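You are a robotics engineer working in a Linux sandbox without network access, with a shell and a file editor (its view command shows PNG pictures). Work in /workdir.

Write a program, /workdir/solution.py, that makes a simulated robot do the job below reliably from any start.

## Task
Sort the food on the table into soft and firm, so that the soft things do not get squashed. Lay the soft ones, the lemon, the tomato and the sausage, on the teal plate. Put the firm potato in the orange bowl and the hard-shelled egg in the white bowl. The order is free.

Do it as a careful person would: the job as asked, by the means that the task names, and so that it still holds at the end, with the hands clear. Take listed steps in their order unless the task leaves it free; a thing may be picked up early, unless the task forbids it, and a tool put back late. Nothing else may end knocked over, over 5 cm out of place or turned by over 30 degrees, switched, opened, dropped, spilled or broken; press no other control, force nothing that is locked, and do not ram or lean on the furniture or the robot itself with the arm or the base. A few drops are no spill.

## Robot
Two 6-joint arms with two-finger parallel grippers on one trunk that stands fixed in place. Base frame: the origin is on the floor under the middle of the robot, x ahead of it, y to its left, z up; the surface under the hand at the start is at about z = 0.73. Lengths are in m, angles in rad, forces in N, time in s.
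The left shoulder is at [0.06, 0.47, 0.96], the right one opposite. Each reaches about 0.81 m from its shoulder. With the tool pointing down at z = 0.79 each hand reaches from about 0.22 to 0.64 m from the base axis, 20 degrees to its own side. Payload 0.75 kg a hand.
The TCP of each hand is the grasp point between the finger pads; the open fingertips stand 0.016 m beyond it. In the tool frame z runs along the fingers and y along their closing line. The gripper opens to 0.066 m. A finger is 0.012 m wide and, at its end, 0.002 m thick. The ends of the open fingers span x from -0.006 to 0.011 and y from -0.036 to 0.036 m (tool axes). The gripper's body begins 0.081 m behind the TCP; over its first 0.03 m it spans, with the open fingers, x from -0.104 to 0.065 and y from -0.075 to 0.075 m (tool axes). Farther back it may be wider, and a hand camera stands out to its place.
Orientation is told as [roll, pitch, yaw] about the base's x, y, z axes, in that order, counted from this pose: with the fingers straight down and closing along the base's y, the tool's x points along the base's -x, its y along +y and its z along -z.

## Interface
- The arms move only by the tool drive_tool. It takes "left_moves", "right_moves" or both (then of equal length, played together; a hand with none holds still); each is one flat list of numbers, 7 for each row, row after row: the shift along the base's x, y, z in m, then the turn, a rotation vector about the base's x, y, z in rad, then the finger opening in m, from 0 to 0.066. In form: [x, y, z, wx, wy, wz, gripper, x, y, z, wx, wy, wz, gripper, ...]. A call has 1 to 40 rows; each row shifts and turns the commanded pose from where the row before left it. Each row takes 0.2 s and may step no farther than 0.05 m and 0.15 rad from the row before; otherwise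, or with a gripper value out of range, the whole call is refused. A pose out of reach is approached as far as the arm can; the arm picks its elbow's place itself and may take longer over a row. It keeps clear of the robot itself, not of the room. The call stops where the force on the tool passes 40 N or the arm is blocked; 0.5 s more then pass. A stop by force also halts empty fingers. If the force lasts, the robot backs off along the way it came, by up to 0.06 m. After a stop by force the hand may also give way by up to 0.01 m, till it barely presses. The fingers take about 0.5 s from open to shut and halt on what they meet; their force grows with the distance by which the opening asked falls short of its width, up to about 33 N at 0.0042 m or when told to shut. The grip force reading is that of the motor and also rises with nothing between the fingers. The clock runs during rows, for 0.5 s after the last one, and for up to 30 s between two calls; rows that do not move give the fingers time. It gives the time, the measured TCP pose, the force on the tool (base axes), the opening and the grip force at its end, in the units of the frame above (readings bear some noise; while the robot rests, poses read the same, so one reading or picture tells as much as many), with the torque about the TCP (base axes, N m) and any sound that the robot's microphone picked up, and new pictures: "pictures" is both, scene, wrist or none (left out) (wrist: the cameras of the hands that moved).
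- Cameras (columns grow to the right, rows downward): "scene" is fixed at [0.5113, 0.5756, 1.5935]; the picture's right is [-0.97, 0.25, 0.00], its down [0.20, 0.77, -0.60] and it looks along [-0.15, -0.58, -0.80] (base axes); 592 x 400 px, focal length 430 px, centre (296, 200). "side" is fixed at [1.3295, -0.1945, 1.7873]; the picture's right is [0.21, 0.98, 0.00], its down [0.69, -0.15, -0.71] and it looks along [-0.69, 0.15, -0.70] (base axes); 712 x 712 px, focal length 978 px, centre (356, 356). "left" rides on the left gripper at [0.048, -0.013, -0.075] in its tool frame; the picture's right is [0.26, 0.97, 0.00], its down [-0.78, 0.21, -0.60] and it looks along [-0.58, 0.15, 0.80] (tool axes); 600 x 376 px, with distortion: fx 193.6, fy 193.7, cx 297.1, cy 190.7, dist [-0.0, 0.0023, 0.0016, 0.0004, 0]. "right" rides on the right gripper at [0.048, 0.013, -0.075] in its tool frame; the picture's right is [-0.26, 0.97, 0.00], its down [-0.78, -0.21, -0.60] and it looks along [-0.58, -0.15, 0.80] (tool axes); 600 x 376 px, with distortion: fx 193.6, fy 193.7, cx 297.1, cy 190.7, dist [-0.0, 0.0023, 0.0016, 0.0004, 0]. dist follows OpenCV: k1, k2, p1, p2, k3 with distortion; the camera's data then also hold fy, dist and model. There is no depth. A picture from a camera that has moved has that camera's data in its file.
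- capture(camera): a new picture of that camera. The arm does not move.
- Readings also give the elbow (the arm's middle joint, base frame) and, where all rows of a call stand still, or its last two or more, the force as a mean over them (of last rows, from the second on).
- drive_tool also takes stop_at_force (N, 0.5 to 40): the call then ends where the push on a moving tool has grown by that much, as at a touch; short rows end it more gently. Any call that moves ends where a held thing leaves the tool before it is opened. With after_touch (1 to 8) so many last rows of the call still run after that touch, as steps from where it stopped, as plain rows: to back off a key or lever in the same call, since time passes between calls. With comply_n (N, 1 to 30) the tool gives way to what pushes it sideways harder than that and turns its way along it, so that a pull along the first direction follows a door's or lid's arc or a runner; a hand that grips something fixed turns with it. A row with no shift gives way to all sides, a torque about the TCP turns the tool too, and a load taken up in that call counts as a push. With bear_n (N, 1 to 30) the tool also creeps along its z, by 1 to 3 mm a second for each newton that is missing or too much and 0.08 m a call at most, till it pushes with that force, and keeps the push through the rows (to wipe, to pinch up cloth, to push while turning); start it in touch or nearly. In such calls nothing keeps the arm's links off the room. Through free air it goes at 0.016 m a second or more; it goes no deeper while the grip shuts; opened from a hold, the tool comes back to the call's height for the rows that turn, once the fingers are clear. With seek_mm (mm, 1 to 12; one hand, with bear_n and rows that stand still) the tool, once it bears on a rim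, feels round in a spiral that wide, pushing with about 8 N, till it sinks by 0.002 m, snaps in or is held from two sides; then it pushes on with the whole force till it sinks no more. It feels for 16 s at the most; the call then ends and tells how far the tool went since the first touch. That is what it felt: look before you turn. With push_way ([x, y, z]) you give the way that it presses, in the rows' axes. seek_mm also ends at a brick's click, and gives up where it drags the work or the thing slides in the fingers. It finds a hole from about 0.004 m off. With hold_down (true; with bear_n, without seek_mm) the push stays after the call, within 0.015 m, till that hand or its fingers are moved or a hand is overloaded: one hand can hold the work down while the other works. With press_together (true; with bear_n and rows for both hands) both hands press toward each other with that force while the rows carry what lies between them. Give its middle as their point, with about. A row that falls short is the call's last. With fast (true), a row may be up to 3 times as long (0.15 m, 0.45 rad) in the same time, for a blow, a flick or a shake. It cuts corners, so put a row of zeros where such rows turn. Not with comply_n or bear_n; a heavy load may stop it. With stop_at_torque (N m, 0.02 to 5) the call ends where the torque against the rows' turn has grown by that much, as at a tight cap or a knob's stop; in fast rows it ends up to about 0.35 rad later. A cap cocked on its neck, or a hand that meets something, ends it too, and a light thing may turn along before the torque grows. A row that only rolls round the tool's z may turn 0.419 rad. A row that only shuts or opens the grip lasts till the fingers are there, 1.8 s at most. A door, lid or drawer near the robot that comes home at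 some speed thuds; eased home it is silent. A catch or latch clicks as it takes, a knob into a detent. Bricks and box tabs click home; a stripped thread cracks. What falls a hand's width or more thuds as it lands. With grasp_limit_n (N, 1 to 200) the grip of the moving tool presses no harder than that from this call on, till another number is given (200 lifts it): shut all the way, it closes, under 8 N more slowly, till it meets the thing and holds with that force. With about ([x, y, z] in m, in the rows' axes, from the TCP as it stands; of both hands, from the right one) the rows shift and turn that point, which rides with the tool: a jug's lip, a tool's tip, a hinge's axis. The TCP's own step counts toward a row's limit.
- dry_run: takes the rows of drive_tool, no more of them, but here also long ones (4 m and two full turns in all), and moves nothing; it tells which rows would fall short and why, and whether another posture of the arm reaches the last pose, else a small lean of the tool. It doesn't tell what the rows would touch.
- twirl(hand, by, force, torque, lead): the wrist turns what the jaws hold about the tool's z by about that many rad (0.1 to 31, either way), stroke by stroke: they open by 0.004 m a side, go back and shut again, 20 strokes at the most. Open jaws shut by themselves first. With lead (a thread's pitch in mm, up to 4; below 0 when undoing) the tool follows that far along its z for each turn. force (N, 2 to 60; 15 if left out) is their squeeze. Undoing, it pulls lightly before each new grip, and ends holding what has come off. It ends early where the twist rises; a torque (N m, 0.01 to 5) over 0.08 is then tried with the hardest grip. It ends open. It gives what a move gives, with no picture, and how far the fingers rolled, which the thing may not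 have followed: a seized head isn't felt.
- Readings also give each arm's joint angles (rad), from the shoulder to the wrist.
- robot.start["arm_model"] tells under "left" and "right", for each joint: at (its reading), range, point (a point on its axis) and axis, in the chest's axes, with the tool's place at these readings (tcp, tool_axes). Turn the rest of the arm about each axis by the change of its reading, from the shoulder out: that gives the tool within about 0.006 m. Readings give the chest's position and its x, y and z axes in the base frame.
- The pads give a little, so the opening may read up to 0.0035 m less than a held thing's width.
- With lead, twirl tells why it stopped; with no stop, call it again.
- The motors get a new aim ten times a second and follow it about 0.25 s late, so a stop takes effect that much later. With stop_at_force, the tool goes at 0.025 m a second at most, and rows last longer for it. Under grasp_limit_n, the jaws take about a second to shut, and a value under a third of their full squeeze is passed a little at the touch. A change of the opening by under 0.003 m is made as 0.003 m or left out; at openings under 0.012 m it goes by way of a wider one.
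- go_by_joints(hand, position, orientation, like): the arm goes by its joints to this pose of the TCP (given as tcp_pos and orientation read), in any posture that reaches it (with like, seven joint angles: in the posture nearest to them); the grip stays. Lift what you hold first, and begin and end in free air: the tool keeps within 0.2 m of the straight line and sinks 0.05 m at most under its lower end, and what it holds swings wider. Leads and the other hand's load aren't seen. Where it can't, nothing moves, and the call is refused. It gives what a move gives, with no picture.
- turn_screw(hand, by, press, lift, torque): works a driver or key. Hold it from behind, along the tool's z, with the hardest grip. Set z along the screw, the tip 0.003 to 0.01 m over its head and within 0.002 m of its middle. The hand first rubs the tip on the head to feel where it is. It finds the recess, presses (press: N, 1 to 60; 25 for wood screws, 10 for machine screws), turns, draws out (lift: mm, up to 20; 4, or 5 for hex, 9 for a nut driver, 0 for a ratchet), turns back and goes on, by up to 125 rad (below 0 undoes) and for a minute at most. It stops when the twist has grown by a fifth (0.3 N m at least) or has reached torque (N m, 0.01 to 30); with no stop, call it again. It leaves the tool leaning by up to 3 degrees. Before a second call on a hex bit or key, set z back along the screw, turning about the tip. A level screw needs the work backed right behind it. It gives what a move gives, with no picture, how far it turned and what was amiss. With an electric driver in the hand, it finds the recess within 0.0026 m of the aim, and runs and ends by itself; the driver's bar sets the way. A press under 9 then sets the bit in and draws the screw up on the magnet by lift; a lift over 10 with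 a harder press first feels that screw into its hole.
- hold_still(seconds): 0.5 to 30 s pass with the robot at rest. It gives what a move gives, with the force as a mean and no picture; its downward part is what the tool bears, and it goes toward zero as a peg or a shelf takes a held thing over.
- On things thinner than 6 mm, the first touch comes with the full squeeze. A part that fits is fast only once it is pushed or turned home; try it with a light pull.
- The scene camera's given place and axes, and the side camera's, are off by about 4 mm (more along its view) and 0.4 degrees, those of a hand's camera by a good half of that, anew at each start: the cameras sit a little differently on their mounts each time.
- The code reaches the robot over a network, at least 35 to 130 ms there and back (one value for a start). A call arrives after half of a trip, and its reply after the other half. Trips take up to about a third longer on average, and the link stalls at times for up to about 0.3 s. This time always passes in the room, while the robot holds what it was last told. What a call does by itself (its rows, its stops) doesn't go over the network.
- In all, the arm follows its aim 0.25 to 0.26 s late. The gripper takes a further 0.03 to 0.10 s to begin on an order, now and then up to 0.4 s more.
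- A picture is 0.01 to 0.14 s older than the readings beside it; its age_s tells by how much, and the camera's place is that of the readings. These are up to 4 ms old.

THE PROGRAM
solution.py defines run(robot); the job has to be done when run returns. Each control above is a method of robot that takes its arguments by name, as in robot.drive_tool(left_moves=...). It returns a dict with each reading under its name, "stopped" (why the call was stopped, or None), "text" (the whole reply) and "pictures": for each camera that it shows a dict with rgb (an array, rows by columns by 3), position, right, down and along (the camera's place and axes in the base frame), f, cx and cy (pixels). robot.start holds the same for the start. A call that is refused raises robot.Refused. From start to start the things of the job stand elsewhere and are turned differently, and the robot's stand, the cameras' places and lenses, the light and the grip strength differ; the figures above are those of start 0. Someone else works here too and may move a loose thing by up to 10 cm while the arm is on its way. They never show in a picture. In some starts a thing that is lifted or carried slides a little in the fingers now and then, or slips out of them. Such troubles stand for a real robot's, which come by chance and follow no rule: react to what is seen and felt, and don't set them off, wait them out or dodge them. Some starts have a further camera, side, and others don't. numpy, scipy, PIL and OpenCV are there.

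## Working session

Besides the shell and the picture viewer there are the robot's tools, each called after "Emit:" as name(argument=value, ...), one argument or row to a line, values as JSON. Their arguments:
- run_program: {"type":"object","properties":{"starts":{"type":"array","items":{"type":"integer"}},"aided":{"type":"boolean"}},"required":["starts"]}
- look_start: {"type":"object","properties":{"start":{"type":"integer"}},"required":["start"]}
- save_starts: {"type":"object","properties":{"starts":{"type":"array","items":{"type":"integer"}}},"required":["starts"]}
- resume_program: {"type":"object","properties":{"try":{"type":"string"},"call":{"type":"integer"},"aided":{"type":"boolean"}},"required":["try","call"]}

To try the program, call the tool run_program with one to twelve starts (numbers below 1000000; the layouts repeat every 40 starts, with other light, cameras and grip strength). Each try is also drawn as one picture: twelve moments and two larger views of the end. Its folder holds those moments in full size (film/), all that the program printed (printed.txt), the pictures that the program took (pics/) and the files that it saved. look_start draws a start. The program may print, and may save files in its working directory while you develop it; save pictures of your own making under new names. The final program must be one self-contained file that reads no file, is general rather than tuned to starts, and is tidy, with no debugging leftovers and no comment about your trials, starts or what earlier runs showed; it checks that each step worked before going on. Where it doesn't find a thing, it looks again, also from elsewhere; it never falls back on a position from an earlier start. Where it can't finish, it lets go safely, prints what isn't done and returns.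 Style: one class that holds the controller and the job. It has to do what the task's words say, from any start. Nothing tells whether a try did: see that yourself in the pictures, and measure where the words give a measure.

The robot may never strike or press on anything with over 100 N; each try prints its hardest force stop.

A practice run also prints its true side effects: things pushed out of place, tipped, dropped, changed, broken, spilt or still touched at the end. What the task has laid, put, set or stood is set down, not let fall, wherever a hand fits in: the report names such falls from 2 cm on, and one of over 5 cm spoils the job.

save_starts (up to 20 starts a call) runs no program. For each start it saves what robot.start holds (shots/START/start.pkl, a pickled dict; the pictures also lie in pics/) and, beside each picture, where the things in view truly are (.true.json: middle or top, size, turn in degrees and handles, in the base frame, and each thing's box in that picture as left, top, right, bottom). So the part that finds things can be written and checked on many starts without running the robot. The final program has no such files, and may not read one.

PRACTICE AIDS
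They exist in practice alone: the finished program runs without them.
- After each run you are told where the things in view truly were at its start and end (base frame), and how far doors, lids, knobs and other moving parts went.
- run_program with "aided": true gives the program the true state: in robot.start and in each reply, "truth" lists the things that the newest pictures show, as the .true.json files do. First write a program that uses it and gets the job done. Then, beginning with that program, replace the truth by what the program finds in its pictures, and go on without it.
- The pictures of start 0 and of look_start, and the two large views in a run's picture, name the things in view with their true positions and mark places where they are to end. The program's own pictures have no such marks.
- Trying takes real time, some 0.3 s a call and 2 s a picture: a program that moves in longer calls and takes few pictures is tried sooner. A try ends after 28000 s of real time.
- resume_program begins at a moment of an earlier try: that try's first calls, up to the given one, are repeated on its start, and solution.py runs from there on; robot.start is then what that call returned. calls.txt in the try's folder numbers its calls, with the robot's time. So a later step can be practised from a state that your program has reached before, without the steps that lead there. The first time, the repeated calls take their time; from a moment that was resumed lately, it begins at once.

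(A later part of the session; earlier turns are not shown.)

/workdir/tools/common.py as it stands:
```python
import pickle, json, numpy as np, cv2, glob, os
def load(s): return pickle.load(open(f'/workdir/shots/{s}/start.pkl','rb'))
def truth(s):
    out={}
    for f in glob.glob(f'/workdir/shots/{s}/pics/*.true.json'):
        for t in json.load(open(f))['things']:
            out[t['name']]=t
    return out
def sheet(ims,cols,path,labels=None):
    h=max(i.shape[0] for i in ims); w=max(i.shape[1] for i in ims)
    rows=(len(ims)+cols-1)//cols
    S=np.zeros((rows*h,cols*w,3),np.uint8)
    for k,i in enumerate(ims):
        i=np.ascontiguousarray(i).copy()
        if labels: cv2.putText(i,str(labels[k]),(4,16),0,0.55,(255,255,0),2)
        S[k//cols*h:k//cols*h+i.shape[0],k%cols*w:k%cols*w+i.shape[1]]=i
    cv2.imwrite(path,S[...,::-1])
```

View /workdir/view/scene0.png

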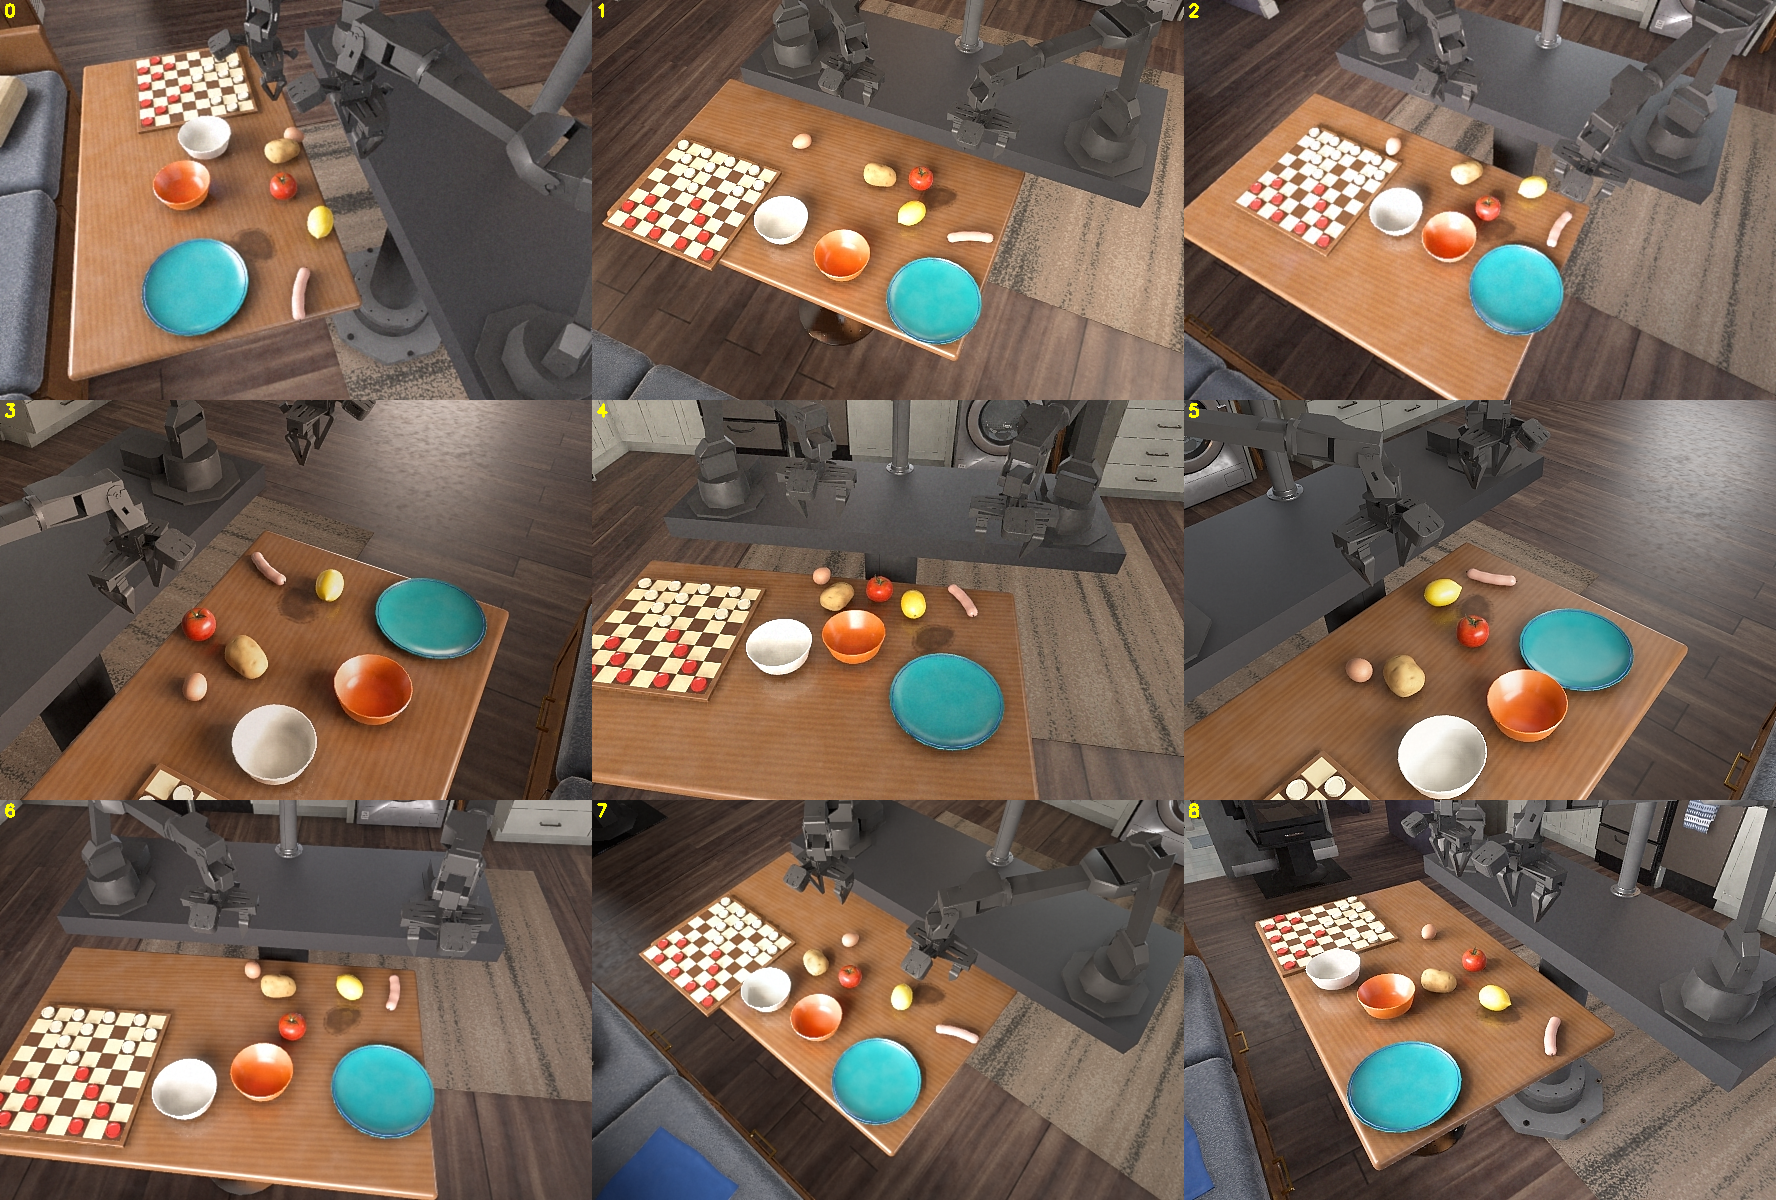

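View /workdir/view/scene9.png

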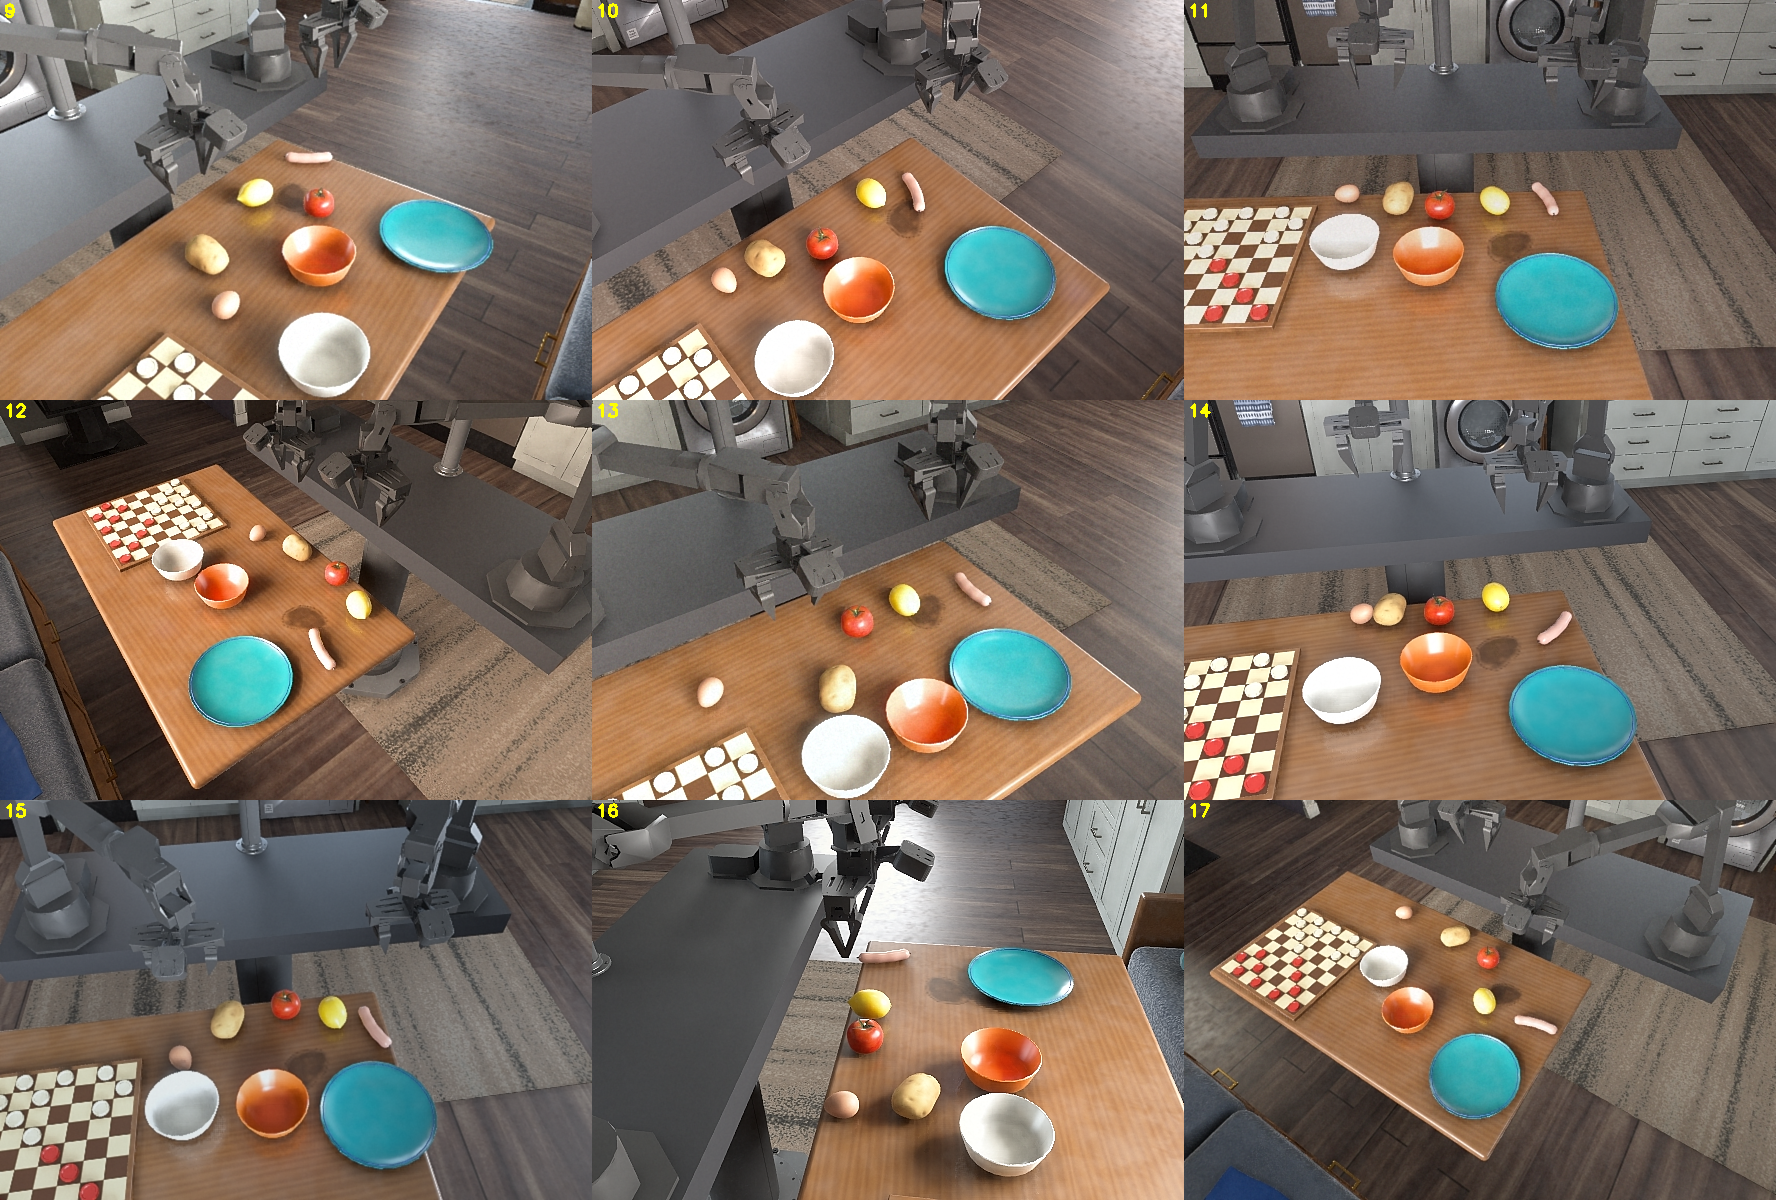

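```bash
cd /workdir; cat > /tmp/a.py <<'E'
import sys; sys.path.insert(0,'/workdir/tools')
from common import *
ims=[];lab=[]
for s in range(20):
    d=load(s)
    for cam in ('right','side'):
        for t in json.load(open(f'shots/{s}/pics/000_{cam}.true.json'))['things']:
            if t['name']=='potato':
                l,tp,r,b=t['box']; c=((l+r)//2,(tp+b)//2)
                im=cv2.getRectSubPix(d['pictures'][cam]['rgb'],(130,130),c)
                ims.append(cv2.resize(im,(195,195),interpolation=cv2.INTER_CUBIC)); lab.append(f"{s}{cam[0]} y{t['yaw']}")
sheet(ims,8,'view/potato.png',lab)
for s in range(20):
    p=load(s)['pictures']; print(s,p['side']['position'],p['side']['f'],p['side']['rgb'].shape,p['scene']['f'],p['scene']['rgb'].shape,p['left']['f'],p['left']['rgb'].shape,p['left']['dist'])
E
python3 /tmp/a.py
```

```text
0 [ 1.3295 -0.1945  1.7873] 978.1 (712, 712, 3) 430.5 (400, 592, 3) 193.6 (376, 600, 3) [-0.      0.0023  0.0016  0.0004  0.    ]
1 [ 0.9808 -0.2545  1.6345] 700.9 (712, 712, 3) 531.6 (400, 592, 3) 193.6 (376, 600, 3) [-0.      0.0023  0.0016  0.0004  0.    ]
2 [ 0.8661 -0.3226  1.6224] 770.4 (712, 712, 3) 380.0 (400, 592, 3) 193.6 (376, 600, 3) [-0.      0.0023  0.0016  0.0004  0.    ]
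3 [1.0493 0.5477 1.5818] 624.3 (712, 712, 3) 549.5 (400, 592, 3) 193.6 (376, 600, 3) [-0.      0.0023  0.0016  0.0004  0.    ]
4 [ 0.9993 -0.4372  1.9036] 978.1 (712, 712, 3) 428.2 (400, 592, 3) 193.6 (376, 600, 3) [-0.      0.0023  0.0016  0.0004  0.    ]
5 [0.8542 0.3895 1.5317] 673.3 (712, 712, 3) 505.3 (400, 592, 3) 193.6 (376, 600, 3) [-0.      0.0023  0.0016  0.0004  0.    ]
6 [ 0.983  -0.4178  1.375 ] 712.1 (712, 712, 3) 422.1 (400, 592, 3) 193.6 (376, 600, 3) [-0.      0.0023  0.0016  0.0004  0.    ]
7 [ 0.943  -0.2338  1.6317] 785.9 (712, 712, 3) 369.6 (400, 592, 3) 193.6 (376, 600, 3) [-0.      0.0023  0.0016  0.0004  0.    ]
8 [ 1.237  -0.0651  1.3988] 745.6 (712, 712, 3) 412.0 (400, 592, 3) 193.6 (376, 600, 3) [-0.      0.0023  0.0016  0.0004  0.    ]
9 [1.0521 0.5021 1.4511] 670.6 (712, 712, 3) 501.3 (400, 592, 3) 193.6 (376, 600, 3) [-0.      0.0023  0.0016  0.0004  0.    ]
10 [0.9941 0.3371 1.644 ] 608.6 (712, 712, 3) 524.1 (400, 592, 3) 193.6 (376, 600, 3) [-0.      0.0023  0.0016  0.0004  0.    ]
11 [ 0.8535 -0.9296  1.6263] 941.1 (712, 712, 3) 480.6 (400, 592, 3) 193.6 (376, 600, 3) [-0.      0.0023  0.0016  0.0004  0.    ]
12 [ 1.0765 -0.3934  1.4782] 722.5 (712, 712, 3) 399.8 (400, 592, 3) 193.6 (376, 600, 3) [-0.      0.0023  0.0016  0.0004  0.    ]
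13 [0.7139 0.6412 1.4968] 711.5 (712, 712, 3) 529.3 (400, 592, 3) 193.6 (376, 600, 3) [-0.      0.0023  0.0016  0.0004  0.    ]
14 [0.7937 0.7631 1.439 ] 721.7 (712, 712, 3) 493.9 (400, 592, 3) 193.6 (376, 600, 3) [-0.      0.0023  0.0016  0.0004  0.    ]
15 [1.0573 0.5762 1.8051] 947.1 (712, 712, 3) 470.8 (400, 592, 3) 193.6 (376, 600, 3) [-0.      0.0023  0.0016  0.0004  0.    ]
16 [0.9656 0.6095 1.4111] 700.6 (712, 712, 3) 549.5 (400, 592, 3) 193.6 (376, 600, 3) [-0.      0.0023  0.0016  0.0004  0.    ]
17 [ 1.0493 -0.3819  1.599 ] 668.7 (712, 712, 3) 372.8 (400, 592, 3) 193.6 (376, 600, 3) [-0.      0.0023  0.0016  0.0004  0.    ]
18 [0.8266 0.7478 1.4241] 710.1 (712, 712, 3) 549.5 (400, 592, 3) 193.6 (376, 600, 3) [-0.      0.0023  0.0016  0.0004  0.    ]
19 [1.0317 0.7633 1.6082] 943.1 (712, 712, 3) 404.0 (400, 592, 3) 193.6 (376, 600, 3) [-0.      0.0023  0.0016  0.0004  0.    ]
```

View /workdir/view/potato.png

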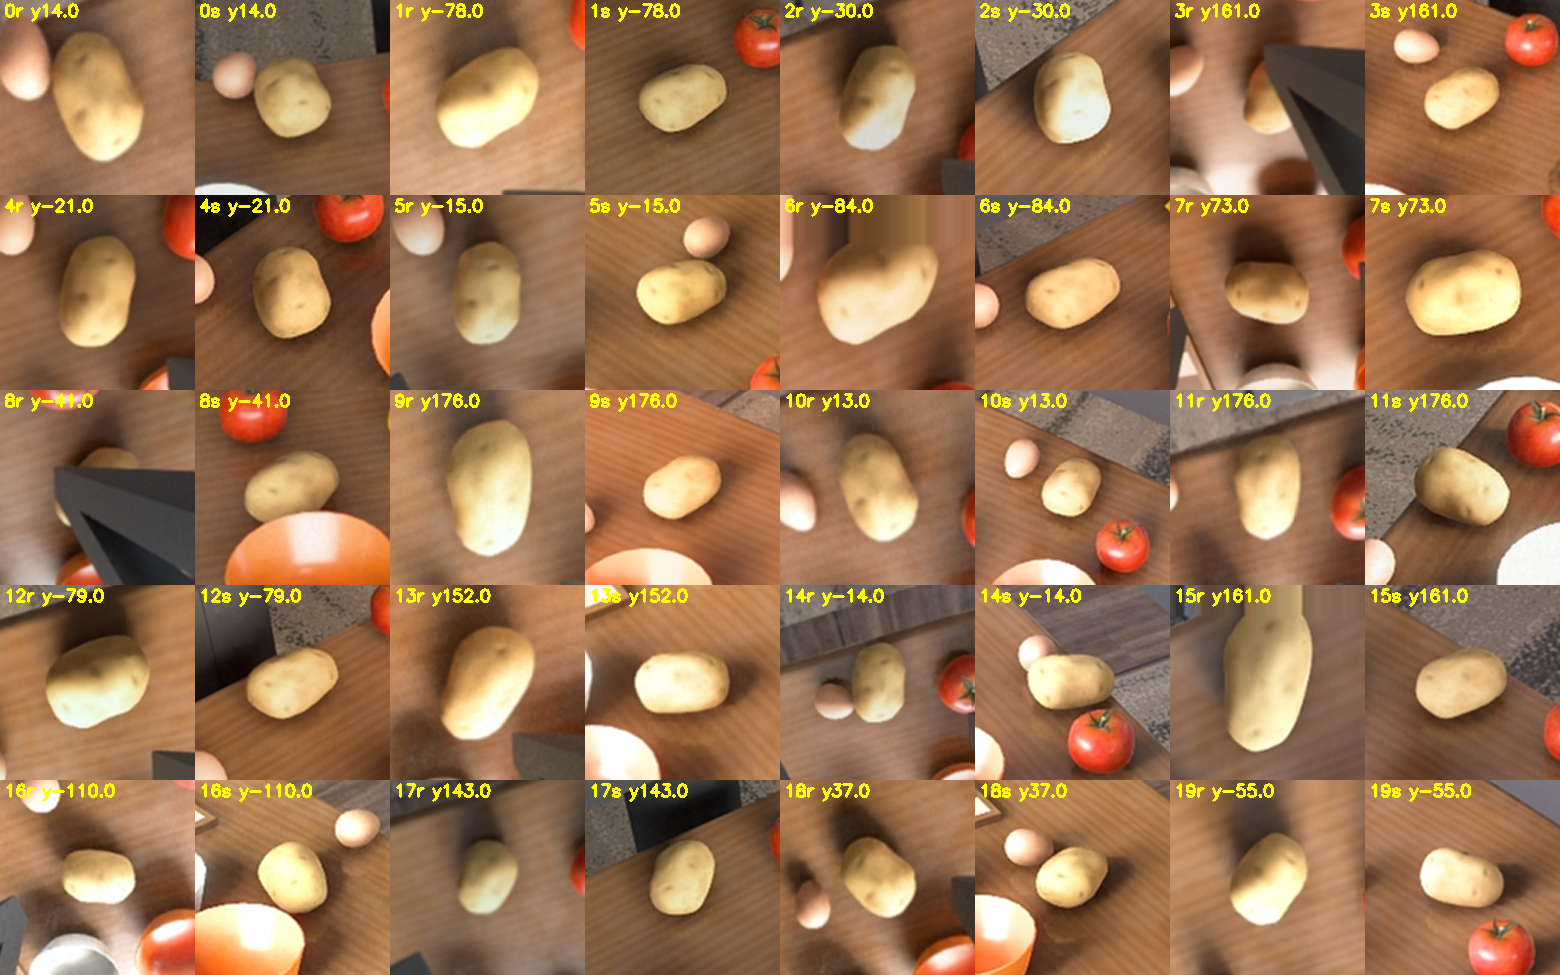

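```bash
cd /workdir; cat > /tmp/a.py <<'E'
import sys; sys.path.insert(0,'/workdir/tools')
from common import *
from scipy.spatial.transform import Rotation as Ro
from scipy.optimize import least_squares
np.set_printoptions(precision=1,suppress=True,linewidth=200)
for s in range(0,12):
    d=load(s)
    for cam in ('scene','side','left','right'):
        p=d['pictures'][cam]; H,W=p['rgb'].shape[:2]
        R=np.array([p['right'],p['down'],p['along']])
        out=[]
        for t in json.load(open(f'shots/{s}/pics/000_{cam}.true.json'))['things']:
            if t['name'] in('lemon','tomato','egg','potato','sausage'):
                l,tp,r,b=t['box']
                if l<=1 or tp<=1 or r>=W-1 or b>=H-1: continue
                c=R@(np.array(t['centre'])-p['position']); u=p['f']*c[:2]/c[2]+[p['cx'],p['cy']]
                out.append(f"{t['name'][:3]} {np.array([(l+r)/2,(tp+b)/2])-u}")
        print(s,cam,' '.join(out))
E
python3 /tmp/a.py
```

```text
0 scene lem [ 0.5 -1.9] tom [-0.4 -2.1] sau [1.9 0.1] pot [-0.8 -1.9] egg [-0.8 -3.6]
0 side lem [1.3 0.6] tom [-0.8  0.7] sau [-0.8 -0.2] pot [1.3 2.5] egg [-1.1  2. ]
0 left lem [-6.8 -6. ] tom [-10.5  -7. ] sau [-6.3 -6.1] pot [-15.6 -12.7]Traceback (most recent call last):
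  File "/tmp/a.py", line 14, in <module>
    l,tp,r,b=t['box']
             ~^^^^^^^
KeyError: 'box'
```

```bash
cd /workdir; sed -i "s/if t\['name'\] in('lemon'/if 'box' in t and t['name'] in('lemon'/" /tmp/a.py; python3 /tmp/a.py
cat > solution.py <<'E'
import numpy as np, pickle
from scipy.spatial.transform import Rotation as Ro
R0=np.diag([-1.,1,-1])
def rot(rpy): return Ro.from_euler('xyz',rpy).as_matrix()@R0
class X:
    def __init__(s,robot):
        s.r=robot; s.log=[]; s.last=robot.start
        s.cmd={h:(np.array(robot.start[h+'_tcp_pos']),rot(robot.start[h+'_orientation'])) for h in('left','right')}
        s.g={'left':.066,'right':.066}; s.log.append(('start',None,robot.start))
        s.truth={t['name']:t for t in robot.start['truth']}
    def go(s,h,p,R,g=None,pics='none',step=.03,tag='',hold=0,**kw):
        p0,Ra=s.cmd[h]; p=np.array(p,float)
        w=Ro.from_matrix(R@Ra.T).as_rotvec()
        n=int(max(1,np.ceil(np.linalg.norm(p-p0)/step),np.ceil(np.linalg.norm(w)/.12)))
        if g is not None: s.g[h]=g
        rows=(list((p-p0)/n)+list(w/n)+[s.g[h]])*n+([0]*6+[s.g[h]])*hold
        r=s.r.drive_tool(**{h+'_moves':[float(x) for x in rows]},pictures=pics,**kw)
        s.cmd[h]=(p,R); s.last=r; s.log.append((tag,(h,p,R),r))
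        e=Ro.from_matrix(rot(r[h+'_orientation'])@R.T).as_rotvec()
        print(tag,h,'t',r['t'],'cmd',p.round(4),'err',((np.array(r[h+'_tcp_pos'])-p)*1000).round(1),np.degrees(e).round(1),'F',r[h+'_wrist_force'],'w',r[h+'_gripper_width'],r[h+'_grip_force'],r['stopped'])
        return r
def run(robot):
    x=X(robot); T=x.truth
    for h,names in(('right',['potato','egg']),('left',['lemon','sausage','tomato'])):
        home=x.cmd[h]
        for n in names:
            c=np.array(T[n]['centre'])
            for z,yaw in((.92,0),(.86,0),(.82,0),(.82,.8),(.82,-.8),(.92,0)):
                r=x.go(h,[c[0],c[1],z],rot([0,0,yaw]),pics='both' if z==.82 and yaw==0 else 'wrist',tag=n)
        print(r['text'])
        print({k:type(v) for k,v in r.items()})
        x.go(h,[.35,.35 if h=='left' else -.35,1.0],rot([0,0,0]),tag='home',pics='both')
    pickle.dump(x.log,open('log.pkl','wb'))
E
```

```text
0 scene lem [ 0.5 -1.9] tom [-0.4 -2.1] sau [1.9 0.1] pot [-0.8 -1.9] egg [-0.8 -3.6]
0 side lem [1.3 0.6] tom [-0.8  0.7] sau [-0.8 -0.2] pot [1.3 2.5] egg [-1.1  2. ]
0 left lem [-6.8 -6. ] tom [-10.5  -7. ] sau [-6.3 -6.1] pot [-15.6 -12.7]
0 right tom [ 10.2 -13.6] pot [  3.5 -10.5] egg [ 1.2 -8.1]
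1 scene lem [-1.   0.4] tom [-1.   0.3] sau [-0.5  0.7] pot [-1.3  0.5] egg [-0.4 -0.7]
1 side lem [1.9 2.7] tom [0.8 1.9] sau [2.9 3.1] pot [0.2 3.7] egg [1.5 1. ]
1 left lem [-1.2 -7.2] sau [ 3.4 -9.5]
1 right lem [ 15.9 -21.9] pot [  3.  -17.7] egg [ 2.  -0.6]
2 scene lem [ 1.3 -4.8] tom [ 2.  -5.2] sau [ 3.1 -3.6] pot [ 1.7 -4. ] egg [ 2.8 -5.1]
2 side lem [-0.8 -2.3] tom [-1.4 -2.4] sau [ 1.1 -3.1] pot [ 1.  -0.4] egg [-1.8 -4.2]
2 left tom [2.5 7. ] sau [ 6.  -5.7]
2 right tom [ -1.1 -10.3] pot [-2.2 -1.5] egg [-0.9  3.7]
3 scene lem [-1.4 -0.4] tom [-2.6 -0.4] sau [-0.7 -1.4] pot [-3. -0.] egg [-4.2  0.5]
3 side lem [-1.5 -2.3] tom [-0.1 -1.9] sau [ 1.9 -1.1] pot [ 0.4 -1. ] egg [-0.3 -1.9]
3 left lem [-0.4  1. ]
3 right tom [-13.1  -4.5] pot [-25.3  -4.6] egg [-15.2  -5.6]
4 scene lem [-3.1  2.6] tom [-3.6  1.9] sau [-3.6  3.7] pot [-4.3  4. ] egg [-3.8  3.1]
4 side lem [-0.7 -2. ] tom [-0.7 -2.1] sau [-1.1  0.3] pot [ 1.4 -0.9] egg [ 0.6 -2.9]
4 left 
4 right lem [16.1 -5.2] pot [9.8 0.8] egg [11.   2.9]
5 scene lem [-0.8 -2.5] tom [-2.3 -2.7] sau [-1.  -2.8] pot [-1.3 -0.2] egg [-2.1 -1.9]
5 side lem [-0.9  2.1] tom [-1.2  2.1] sau [0.9 5. ] pot [-2.1  4.3] egg [-1.8  2.5]
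5 left lem [-3.9 13. ] tom [-9.7 -1.6] sau [-8.2  9.8] pot [-11.2   0.8]
5 right tom [-0.8 -3.6] pot [-1.3 -3.4] egg [-2.5 -1.9]
6 scene lem [ 3.6 -3.1] tom [ 3.4 -3.2] sau [ 2.3 -2.3] pot [ 3.4 -2.5] egg [ 3.8 -2.2]
6 side lem [-2.6 -1.4] tom [-1.3 -1.9] sau [-2.   0.4] pot [-1.8  1. ] egg [-0.8 -0.7]
6 left tom [-9.7  8.2]
6 right tom [ 6.4 -7.8]
7 scene lem [-1.5 -0. ] tom [-0.2  1. ] sau [-1.8  1.5] pot [0.7 2. ] egg [-0.8  1.6]
7 side lem [2.9 2.2] tom [4.1 2.3] sau [6.4 4.2] pot [4.  2.6] egg [4. 3.]
7 left lem [-3.8 -7.5] tom [-10.9  -8.2] sau [-2.9  4.3]
7 right lem [-18.1  20.3] tom [-6.8  7.8] pot [-6.1  3.8] egg [-2.1  6.8]
8 scene lem [-0.7 -1.3] tom [-2.1 -2. ] sau [-0.7  0.3] pot [-1.8 -0.9] egg [-1.1 -1.5]
8 side lem [ 0.4 -5.3] tom [ 0.4 -5.7] sau [ 3.5 -6. ] pot [-0.6 -4.1] egg [-1.7 -6.3]
8 left lem [13.8  1.7] sau [12.4  1.5] pot [11.6 -3.7]
8 right lem [ 23.  -14.5] tom [  8.8 -10.9] pot [ 8.1 -7.4] egg [ 2.9 -4.8]
9 scene lem [-2.5 -2.1] tom [-1.  -3.7] sau [-1.4 -2.3] pot [-1.6 -1.6] egg [-2.2 -0.7]
9 side lem [-4.  0.] tom [-4.4  0.6] sau [-0.7  1.7] pot [-4.3  1.6] egg [-6.  -0.6]
9 left tom [ 8.  -1.8]
9 right tom [ 2.9 -0.3] pot [-5.1 -3.9] egg [-2.5  3.6]
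10 scene lem [0.2 0.3] tom [ 0.1 -0.6] sau [-1.2  2.5] pot [0.8 1. ] egg [-1.2 -0.6]
10 side lem [ 1.7 -1.4] tom [ 1.5 -1. ] sau [-0.9 -3. ] pot [ 0.7 -0.4] egg [ 1.7 -2.5]
10 left sau [-1.2  5.7]
10 right lem [-6.6 14.9] tom [-3.1  7.9] sau [-11.    8.8] pot [-0.7  4.1] egg [-4.3  2.6]
11 scene lem [ 4.1 -0.4] tom [ 4.6 -1.8] sau [3.4 1. ] pot [ 4.3 -0. ] egg [ 5.  -1.1]
11 side lem [-2.2 -1.2] tom [-1.  -4.5] sau [-0.2 -0.9] pot [-1.3 -1. ] egg [ 0.2 -2.2]
11 left 
11 right lem [17.9 -7. ] tom [10.3 -6.6] pot [  6.4 -12.6] egg [  5.2 -12.6]
```

Emit:
run_program(
  starts=[0],
  aided=true,
)

```text
start 0: the program ran to its end; ended at 60 s after 32 calls; force stops 0; side effects: none; picture: runs/002_start0/film.png
truly, at the start (base frame, m): lemon middle [0.318, 0.046, 0.758]; teal melamine plate middle [0.617, 0.123, 0.74], turned -102.0 degrees; tomato middle [0.375, -0.079, 0.756]; sausage middle [0.408, 0.198, 0.742]; potato middle [0.348, -0.199, 0.756], turned 14.0 degrees; orange melamine bowl middle [0.612, -0.132, 0.758], turned -1.0 degrees; egg middle [0.303, -0.247, 0.75], turned -104.0 degrees; white melamine bowl middle [0.538, -0.28, 0.758], turned 180.0 degrees; cream checker middle [0.448, -0.41, 0.746], turned -168.0 degrees; cream checker middle [0.408, -0.45, 0.746], turned -118.0 degrees; cream checker middle [0.488, -0.45, 0.746], turned -171.0 degrees; cream checker middle [0.408, -0.53, 0.746], turned -119.0 degrees; red checker middle [0.648, -0.45, 0.746], turned -135.0 degrees; red checker middle [0.608, -0.49, 0.746], turned -108.0 degrees; red checker middle [0.688, -0.41, 0.746], turned -107.0 degrees; cream checker middle [0.448, -0.57, 0.746], turned -177.0 degrees
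truly, at the end (base frame, m): lemon middle [0.318, 0.046, 0.758]; teal melamine plate middle [0.617, 0.123, 0.74], turned -102.0 degrees; tomato middle [0.375, -0.079, 0.756]; sausage middle [0.408, 0.198, 0.742]; potato middle [0.348, -0.199, 0.756], turned 14.0 degrees; orange melamine bowl middle [0.612, -0.132, 0.758], turned -1.0 degrees; egg middle [0.303, -0.247, 0.75], turned -104.0 degrees; white melamine bowl middle [0.538, -0.28, 0.758], turned 180.0 degrees; cream checker middle [0.448, -0.41, 0.746], turned -168.0 degrees; cream checker middle [0.408, -0.45, 0.746], turned -118.0 degrees; cream checker middle [0.488, -0.45, 0.746], turned -171.0 degrees; cream checker middle [0.408, -0.53, 0.746], turned -119.0 degrees; cream checker middle [0.448, -0.57, 0.746], turned -177.0 degrees; cream checker middle [0.408, -0.61, 0.746], turned -100.0 degrees; red checker middle [0.568, -0.53, 0.746], turned -106.0 degrees; cream checker middle [0.528, -0.57, 0.746], turned -105.0 degrees
.3] [ 0.8  1.9 -0. ] F [0.3, 1.3, -9.4] w 0.066 0.0 None
tomato left t 47.0 cmd [ 0.375 -0.079  0.92 ] err [ 7.7 62.8 -2.3] [ 0.1  0.4 -0. ] F [-7.9, 12.0, -0.8] w 0.066 0.1 None
tomato left t 48.2 cmd [ 0.375 -0.079  0.86 ] err [  4.6  68.2 -21.7] [1.8 1.3 0.2] F [22.3, -31.4, -1.5] w 0.066 0.1 None
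tomato left t 49.1 cmd [ 0.375 -0.079  0.82 ] err [ 5.6 66.3 -3.4] [0.4 0.4 0.1] F [10.4, -16.2, 2.2] w 0.066 0.1 None
tomato left t 51.1 cmd [ 0.375 -0.079  0.82 ] err [ 5.7 68.2 -7.1] [ 1.1 -0.2 -0.2] F [2.3, -1.9, -0.4] w 0.066 0.1 None
tomato left t 54.5 cmd [ 0.375 -0.079  0.82 ] err [ 3.7 68.  -8.4] [0.5 1.2 0.3] F [-0.7, 1.0, -1.4] w 0.066 0.1 None
tomato left t 56.7 cmd [ 0.375 -0.079  0.92 ] err [  7.5  65.5 -14.6] [ 1.1  0.8 -0. ] F [12.3, -17.5, 0.4] w 0.066 0.0 None
t: 56.7
left_tcp_pos: [0.3825, -0.0135, 0.9054]
left_orientation: [0.019, 0.014, 0.0]
left_wrist_force: [12.3, -17.5, 0.4]
left_torque: [0.21, 0.31, -0.01]
left_gripper_width: 0.066
left_grip_force: 0.0
left_joint angles: [0.983, 1.052, 0.0, 0.356, 0.002, 1.758, 0.981]
left_elbow: [0.2211, 0.2289, 1.0571]
right_tcp_pos: [0.3495, -0.3511, 1.0005]
right_orientation: [0.001, 0.007, -0.004]
right_wrist_force: [3.8, 2.0, -1.6]
right_torque: [-0.02, -0.06, -0.02]
right_gripper_width: 0.066
right_grip_force: 0.0
right_joint angles: [0.387, -0.126, 0.0, 1.916, 0.005, 1.36, 0.389]
right_elbow: [0.08, -0.4619, 1.2649]
left joints allow a turn about the tool's z of: [4.014, -1.92]
chest position: [0.0002, -0.0, 0.96]
chest axes: [[1.0, 0.0, 0.0], [0.0, 1.0, 0.0], [0.0, 0.0, 1.0]]
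{'stopped': <class 'NoneType'>, 'text': <class 'str'>, 't': <class 'float'>, 'left_tcp_pos': <class 'list'>, 'left_orientation': <class 'list'>, 'left_wrist_force': <class 'list'>, 'left_torque': <class 'list'>, 'left_gripper_width': <class 'float'>, 'left_grip_force': <class 'float'>, 'left_joint angles': <class 'list'>, 'left_elbow': <class 'list'>, 'right_tcp_pos': <class 'list'>, 'right_orientation': <class 'list'>, 'right_wrist_force': <class 'list'>, 'right_torque': <class 'list'>, 'right_gripper_width': <class 'float'>, 'right_grip_force': <class 'float'>, 'right_joint angles': <class 'list'>, 'right_elbow': <class 'list'>, "left joints allow a turn about the tool's z of": <class 'list'>, 'chest position': <class 'list'>, 'chest axes': <class 'list'>, 'truth': <class 'list'>, 'pictures': <class 'dict'>}
home left t 60.3 cmd [0.35 0.35 1.  ] err [ 7.8 60.6  2. ] [-0.6  0.5  0.1] F [15.0, -2.7, 0.9] w 0.066 0.0 None
```

```bash
cd /workdir; cat runs/002_start0/printed.txt | cut -c1-190 | head -34; ls runs/002_start0 runs/002_start0/pics | head -40; head -5 runs/002_start0/calls.txt | cut -c1-300
```

```text
potato right t 1.2 cmd [ 0.348 -0.199  0.92 ] err [ 1.  -2.7 -5. ] [-0.8  0.9  0.1] F [12.8, 10.7, -1.6] w 0.066 0.0 None
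potato right t 2.3 cmd [ 0.348 -0.199  0.86 ] err [1.  0.7 6.7] [ 0.5 -0.6  0.1] F [2.3, 1.3, 6.4] w 0.066 0.0 None
potato right t 3.3 cmd [ 0.348 -0.199  0.82 ] err [-0.3  0.2  8.5] [ 0.5 -0.6  0.1] F [2.7, 1.1, 6.0] w 0.066 0.0 None
potato right t 5.2 cmd [ 0.348 -0.199  0.82 ] err [-1.6 -0.9  5. ] [ 0.7  0.3 -0.1] F [-5.5, -4.5, 2.3] w 0.066 0.0 None
potato right t 8.6 cmd [ 0.348 -0.199  0.82 ] err [-1.1 -0.9  4.6] [-0.2 -0.8  0.5] F [-2.1, -2.6, 1.9] w 0.066 0.1 None
potato right t 10.6 cmd [ 0.348 -0.199  0.92 ] err [ -4.3  -2.8 -10.8] [-0.9  1.1 -0.3] F [-0.4, 0.4, -8.6] w 0.066 0.1 None
egg right t 11.7 cmd [ 0.303 -0.247  0.92 ] err [ 1.9 -1.4 -2.3] [-0.3  0.5 -0.1] F [10.3, 9.4, 0.4] w 0.066 0.0 None
egg right t 12.9 cmd [ 0.303 -0.247  0.86 ] err [ 0.1 -1.5 10.1] [ 0.8 -0.8 -0.1] F [2.2, -0.4, 6.0] w 0.066 0.0 None
egg right t 13.9 cmd [ 0.303 -0.247  0.82 ] err [ 1.2 -0.8  9.5] [ 0.8 -0.8 -0.1] F [2.9, 1.6, 5.5] w 0.066 0.0 None
egg right t 15.8 cmd [ 0.303 -0.247  0.82 ] err [-1.  -1.3  6.6] [ 0.9  0.4 -0.2] F [-6.5, -5.0, 1.8] w 0.066 0.2 None
egg right t 19.2 cmd [ 0.303 -0.247  0.82 ] err [-0.9 -1.4  6.2] [-0.5 -0.9  0.2] F [-4.6, -5.4, 2.2] w 0.066 0.0 None
egg right t 21.2 cmd [ 0.303 -0.247  0.92 ] err [-2.9 -3.8 -6.3] [-0.9  0.7 -0.2] F [0.3, 0.9, -9.6] w 0.066 0.1 None
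t: 21.2
left_tcp_pos: [0.2784, 0.0827, 1.0555]
left_orientation: [0.01, 0.003, -0.002]
left_wrist_force: [0.4, -0.5, 0.2]
left_torque: [0.03, 0.08, -0.01]
left_gripper_width: 0.066
left_grip_force: 0.0
left_joint angles: [1.058, 0.309, 0.0, 1.169, -0.002, 1.674, 1.056]
left_elbow: [0.1332, 0.341, 1.228]
right_tcp_pos: [0.3001, -0.2508, 0.9137]
right_orientation: [-0.016, 0.012, -0.003]
right_wrist_force: [0.3, 0.9, -9.6]
right_torque: [0.15, -0.3, 0.02]
right_gripper_width: 0.066
right_grip_force: 0.1
right_joint angles: [0.74, 0.023, 0.0, 2.053, -0.003, 1.087, 0.745]
right_elbow: [0.109, -0.425, 1.2589]
right joints allow a turn about the tool's z of: [2.269, -3.665]
chest position: [0.0002, -0.0, 0.96]
chest axes: [[1.0, 0.0, 0.0], [0.0, 1.0, 0.0], [0.0, 0.0, 1.0]]
{'stopped': <class 'NoneType'>, 'text': <class 'str'>, 't': <class 'float'>, 'left_tcp_pos': <class 'list'>, 'left_orientation': <class 'list'>, 'left_wrist_force': <class 'list'>, 'left_tor
home right t 22.7 cmd [ 0.35 -0.35  1.  ] err [-2.1  0.4 -5.7] [-0.3  1.1 -0.1] F [0.6, 1.4, -8.7] w 0.066 0.2 None
runs/002_start0:
calls.txt
film
film.png
log.pkl
pics
printed.txt
solution.py

runs/002_start0/pics:
000_left.json
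000_left.png
000_right.json
000_right.png
000_scene.json
000_scene.png
000_side.json
000_side.png
001_right.json
001_right.png
002_right.json
002_right.png
003_right.json
003_right.png
003_scene.json
003_scene.png
004_right.json
004_right.png
005_right.json
005_right.png
007_right.json
007_right.png
008_right.json
008_right.png
009_right.json
009_right.png
010_right.json
010_right.png
010_scene.json
010_scene.png
1 1.2 s drive_tool
2 2.3 s drive_tool
3 3.3 s drive_tool
4 5.2 s drive_tool
5 8.6 s drive_tool
```

View /workdir/runs/002_start0/film.png

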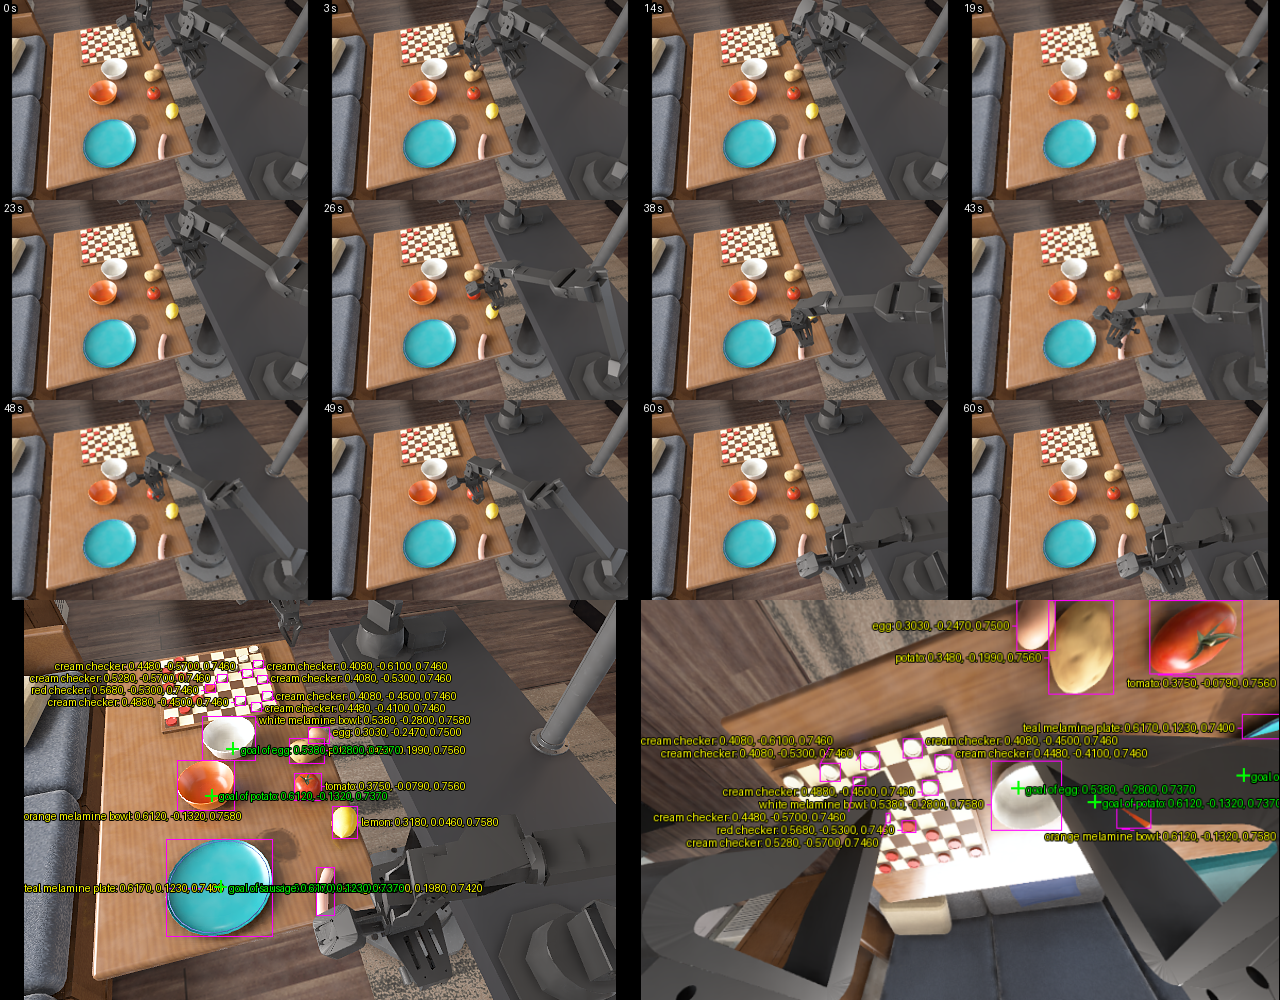

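```bash
cd /workdir; cat runs/002_start0/printed.txt | cut -c1-190 | sed -n 35,48p; cat > /tmp/a.py <<'E'
import sys; sys.path.insert(0,'/workdir/tools')
from common import *
L=pickle.load(open('runs/002_start0/log.pkl','rb'))
ims=[];lab=[]
for k in (1,2,3,4,8,9,15,16,22):
    tag,(h,p,R),r=L[k]; ims.append(r['pictures'][h]['rgb']); lab.append(f'{k} {tag} {p[2]}')
sheet(ims,3,'view/a.png',lab)
print(L[3][2]['truth'][:3])
E
python3 /tmp/a.py
```

```text
lemon left t 24.3 cmd [0.318 0.046 0.92 ] err [-3.   2.1  8.3] [-0.5 -0.4 -0. ] F [0.9, -2.8, 5.7] w 0.066 0.1 None
lemon left t 25.4 cmd [0.318 0.046 0.86 ] err [-1.4  1.7  8.6] [-0.5 -0.4 -0. ] F [1.2, -3.4, 5.9] w 0.066 0.2 None
lemon left t 26.4 cmd [0.318 0.046 0.82 ] err [-1.4  1.3  8.4] [-0.5 -0.4 -0. ] F [2.6, -3.1, 5.8] w 0.066 0.1 None
lemon left t 28.4 cmd [0.318 0.046 0.82 ] err [-1.5  3.8  4.3] [ 0.2 -0.9 -0.5] F [-3.5, 6.2, 3.5] w 0.066 0.0 None
lemon left t 31.7 cmd [0.318 0.046 0.82 ] err [-3.2  4.1  3.7] [-0.4  0.6  0.2] F [-8.0, 11.2, 1.1] w 0.066 0.1 None
lemon left t 33.7 cmd [0.318 0.046 0.92 ] err [ -4.3   7.  -16.9] [ 1.4  1.4 -0.1] F [1.1, 2.1, -8.9] w 0.066 0.0 None
sausage left t 35.4 cmd [0.408 0.198 0.92 ] err [-3.3  0.9 -6.6] [0.6 1.4 0.1] F [15.8, -12.4, -0.9] w 0.066 0.0 None
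sausage left t 36.6 cmd [0.408 0.198 0.86 ] err [-2.3  1.2  9.2] [-0.8 -0.4  0.1] F [1.8, -2.7, 6.4] w 0.066 0.0 None
sausage left t 37.6 cmd [0.408 0.198 0.82 ] err [-2.2  1.3  9. ] [-0.8 -0.3 -0. ] F [3.1, -1.9, 5.6] w 0.066 0.0 None
sausage left t 39.5 cmd [0.408 0.198 0.82 ] err [-1.8  2.   6.3] [ 0.1 -0.9 -0.2] F [-7.8, 6.8, 1.5] w 0.066 0.2 None
sausage left t 42.9 cmd [0.408 0.198 0.82 ] err [-3.   3.   4.8] [-0.8  0.8 -0. ] F [-12.4, 9.8, 1.2] w 0.066 0.1 None
sausage left t 44.9 cmd [0.408 0.198 0.92 ] err [ -4.3   4.8 -12.3] [ 0.8  1.9 -0. ] F [0.3, 1.3, -9.4] w 0.066 0.0 None
tomato left t 47.0 cmd [ 0.375 -0.079  0.92 ] err [ 7.7 62.8 -2.3] [ 0.1  0.4 -0. ] F [-7.9, 12.0, -0.8] w 0.066 0.1 None
tomato left t 48.2 cmd [ 0.375 -0.079  0.86 ] err [  4.6  68.2 -21.7] [1.8 1.3 0.2] F [22.3, -31.4, -1.5] w 0.066 0.1 None
[{'name': 'lemon', 'centre': [0.318, 0.046, 0.758], 'corners': [[0.302, 0.01, 0.758], [0.341, 0.028, 0.76], [0.336, 0.088, 0.759], [0.293, 0.059, 0.756]], 'top_z': 0.787}, {'name': 'teal melamine plate', 'centre': [0.617, 0.123, 0.74], 'size': [0.224, 0.218, 0.02], 'yaw': -102.0, 'tilt': 0, 'foot_top_z': [0.73, 0.75]}, {'name': 'tomato', 'centre': [0.375, -0.079, 0.756], 'corners': [[0.381, -0.111, 0.76], [0.407, -0.073, 0.756], [0.367, -0.047, 0.757], [0.344, -0.087, 0.754]], 'top_z': 0.782}]
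```

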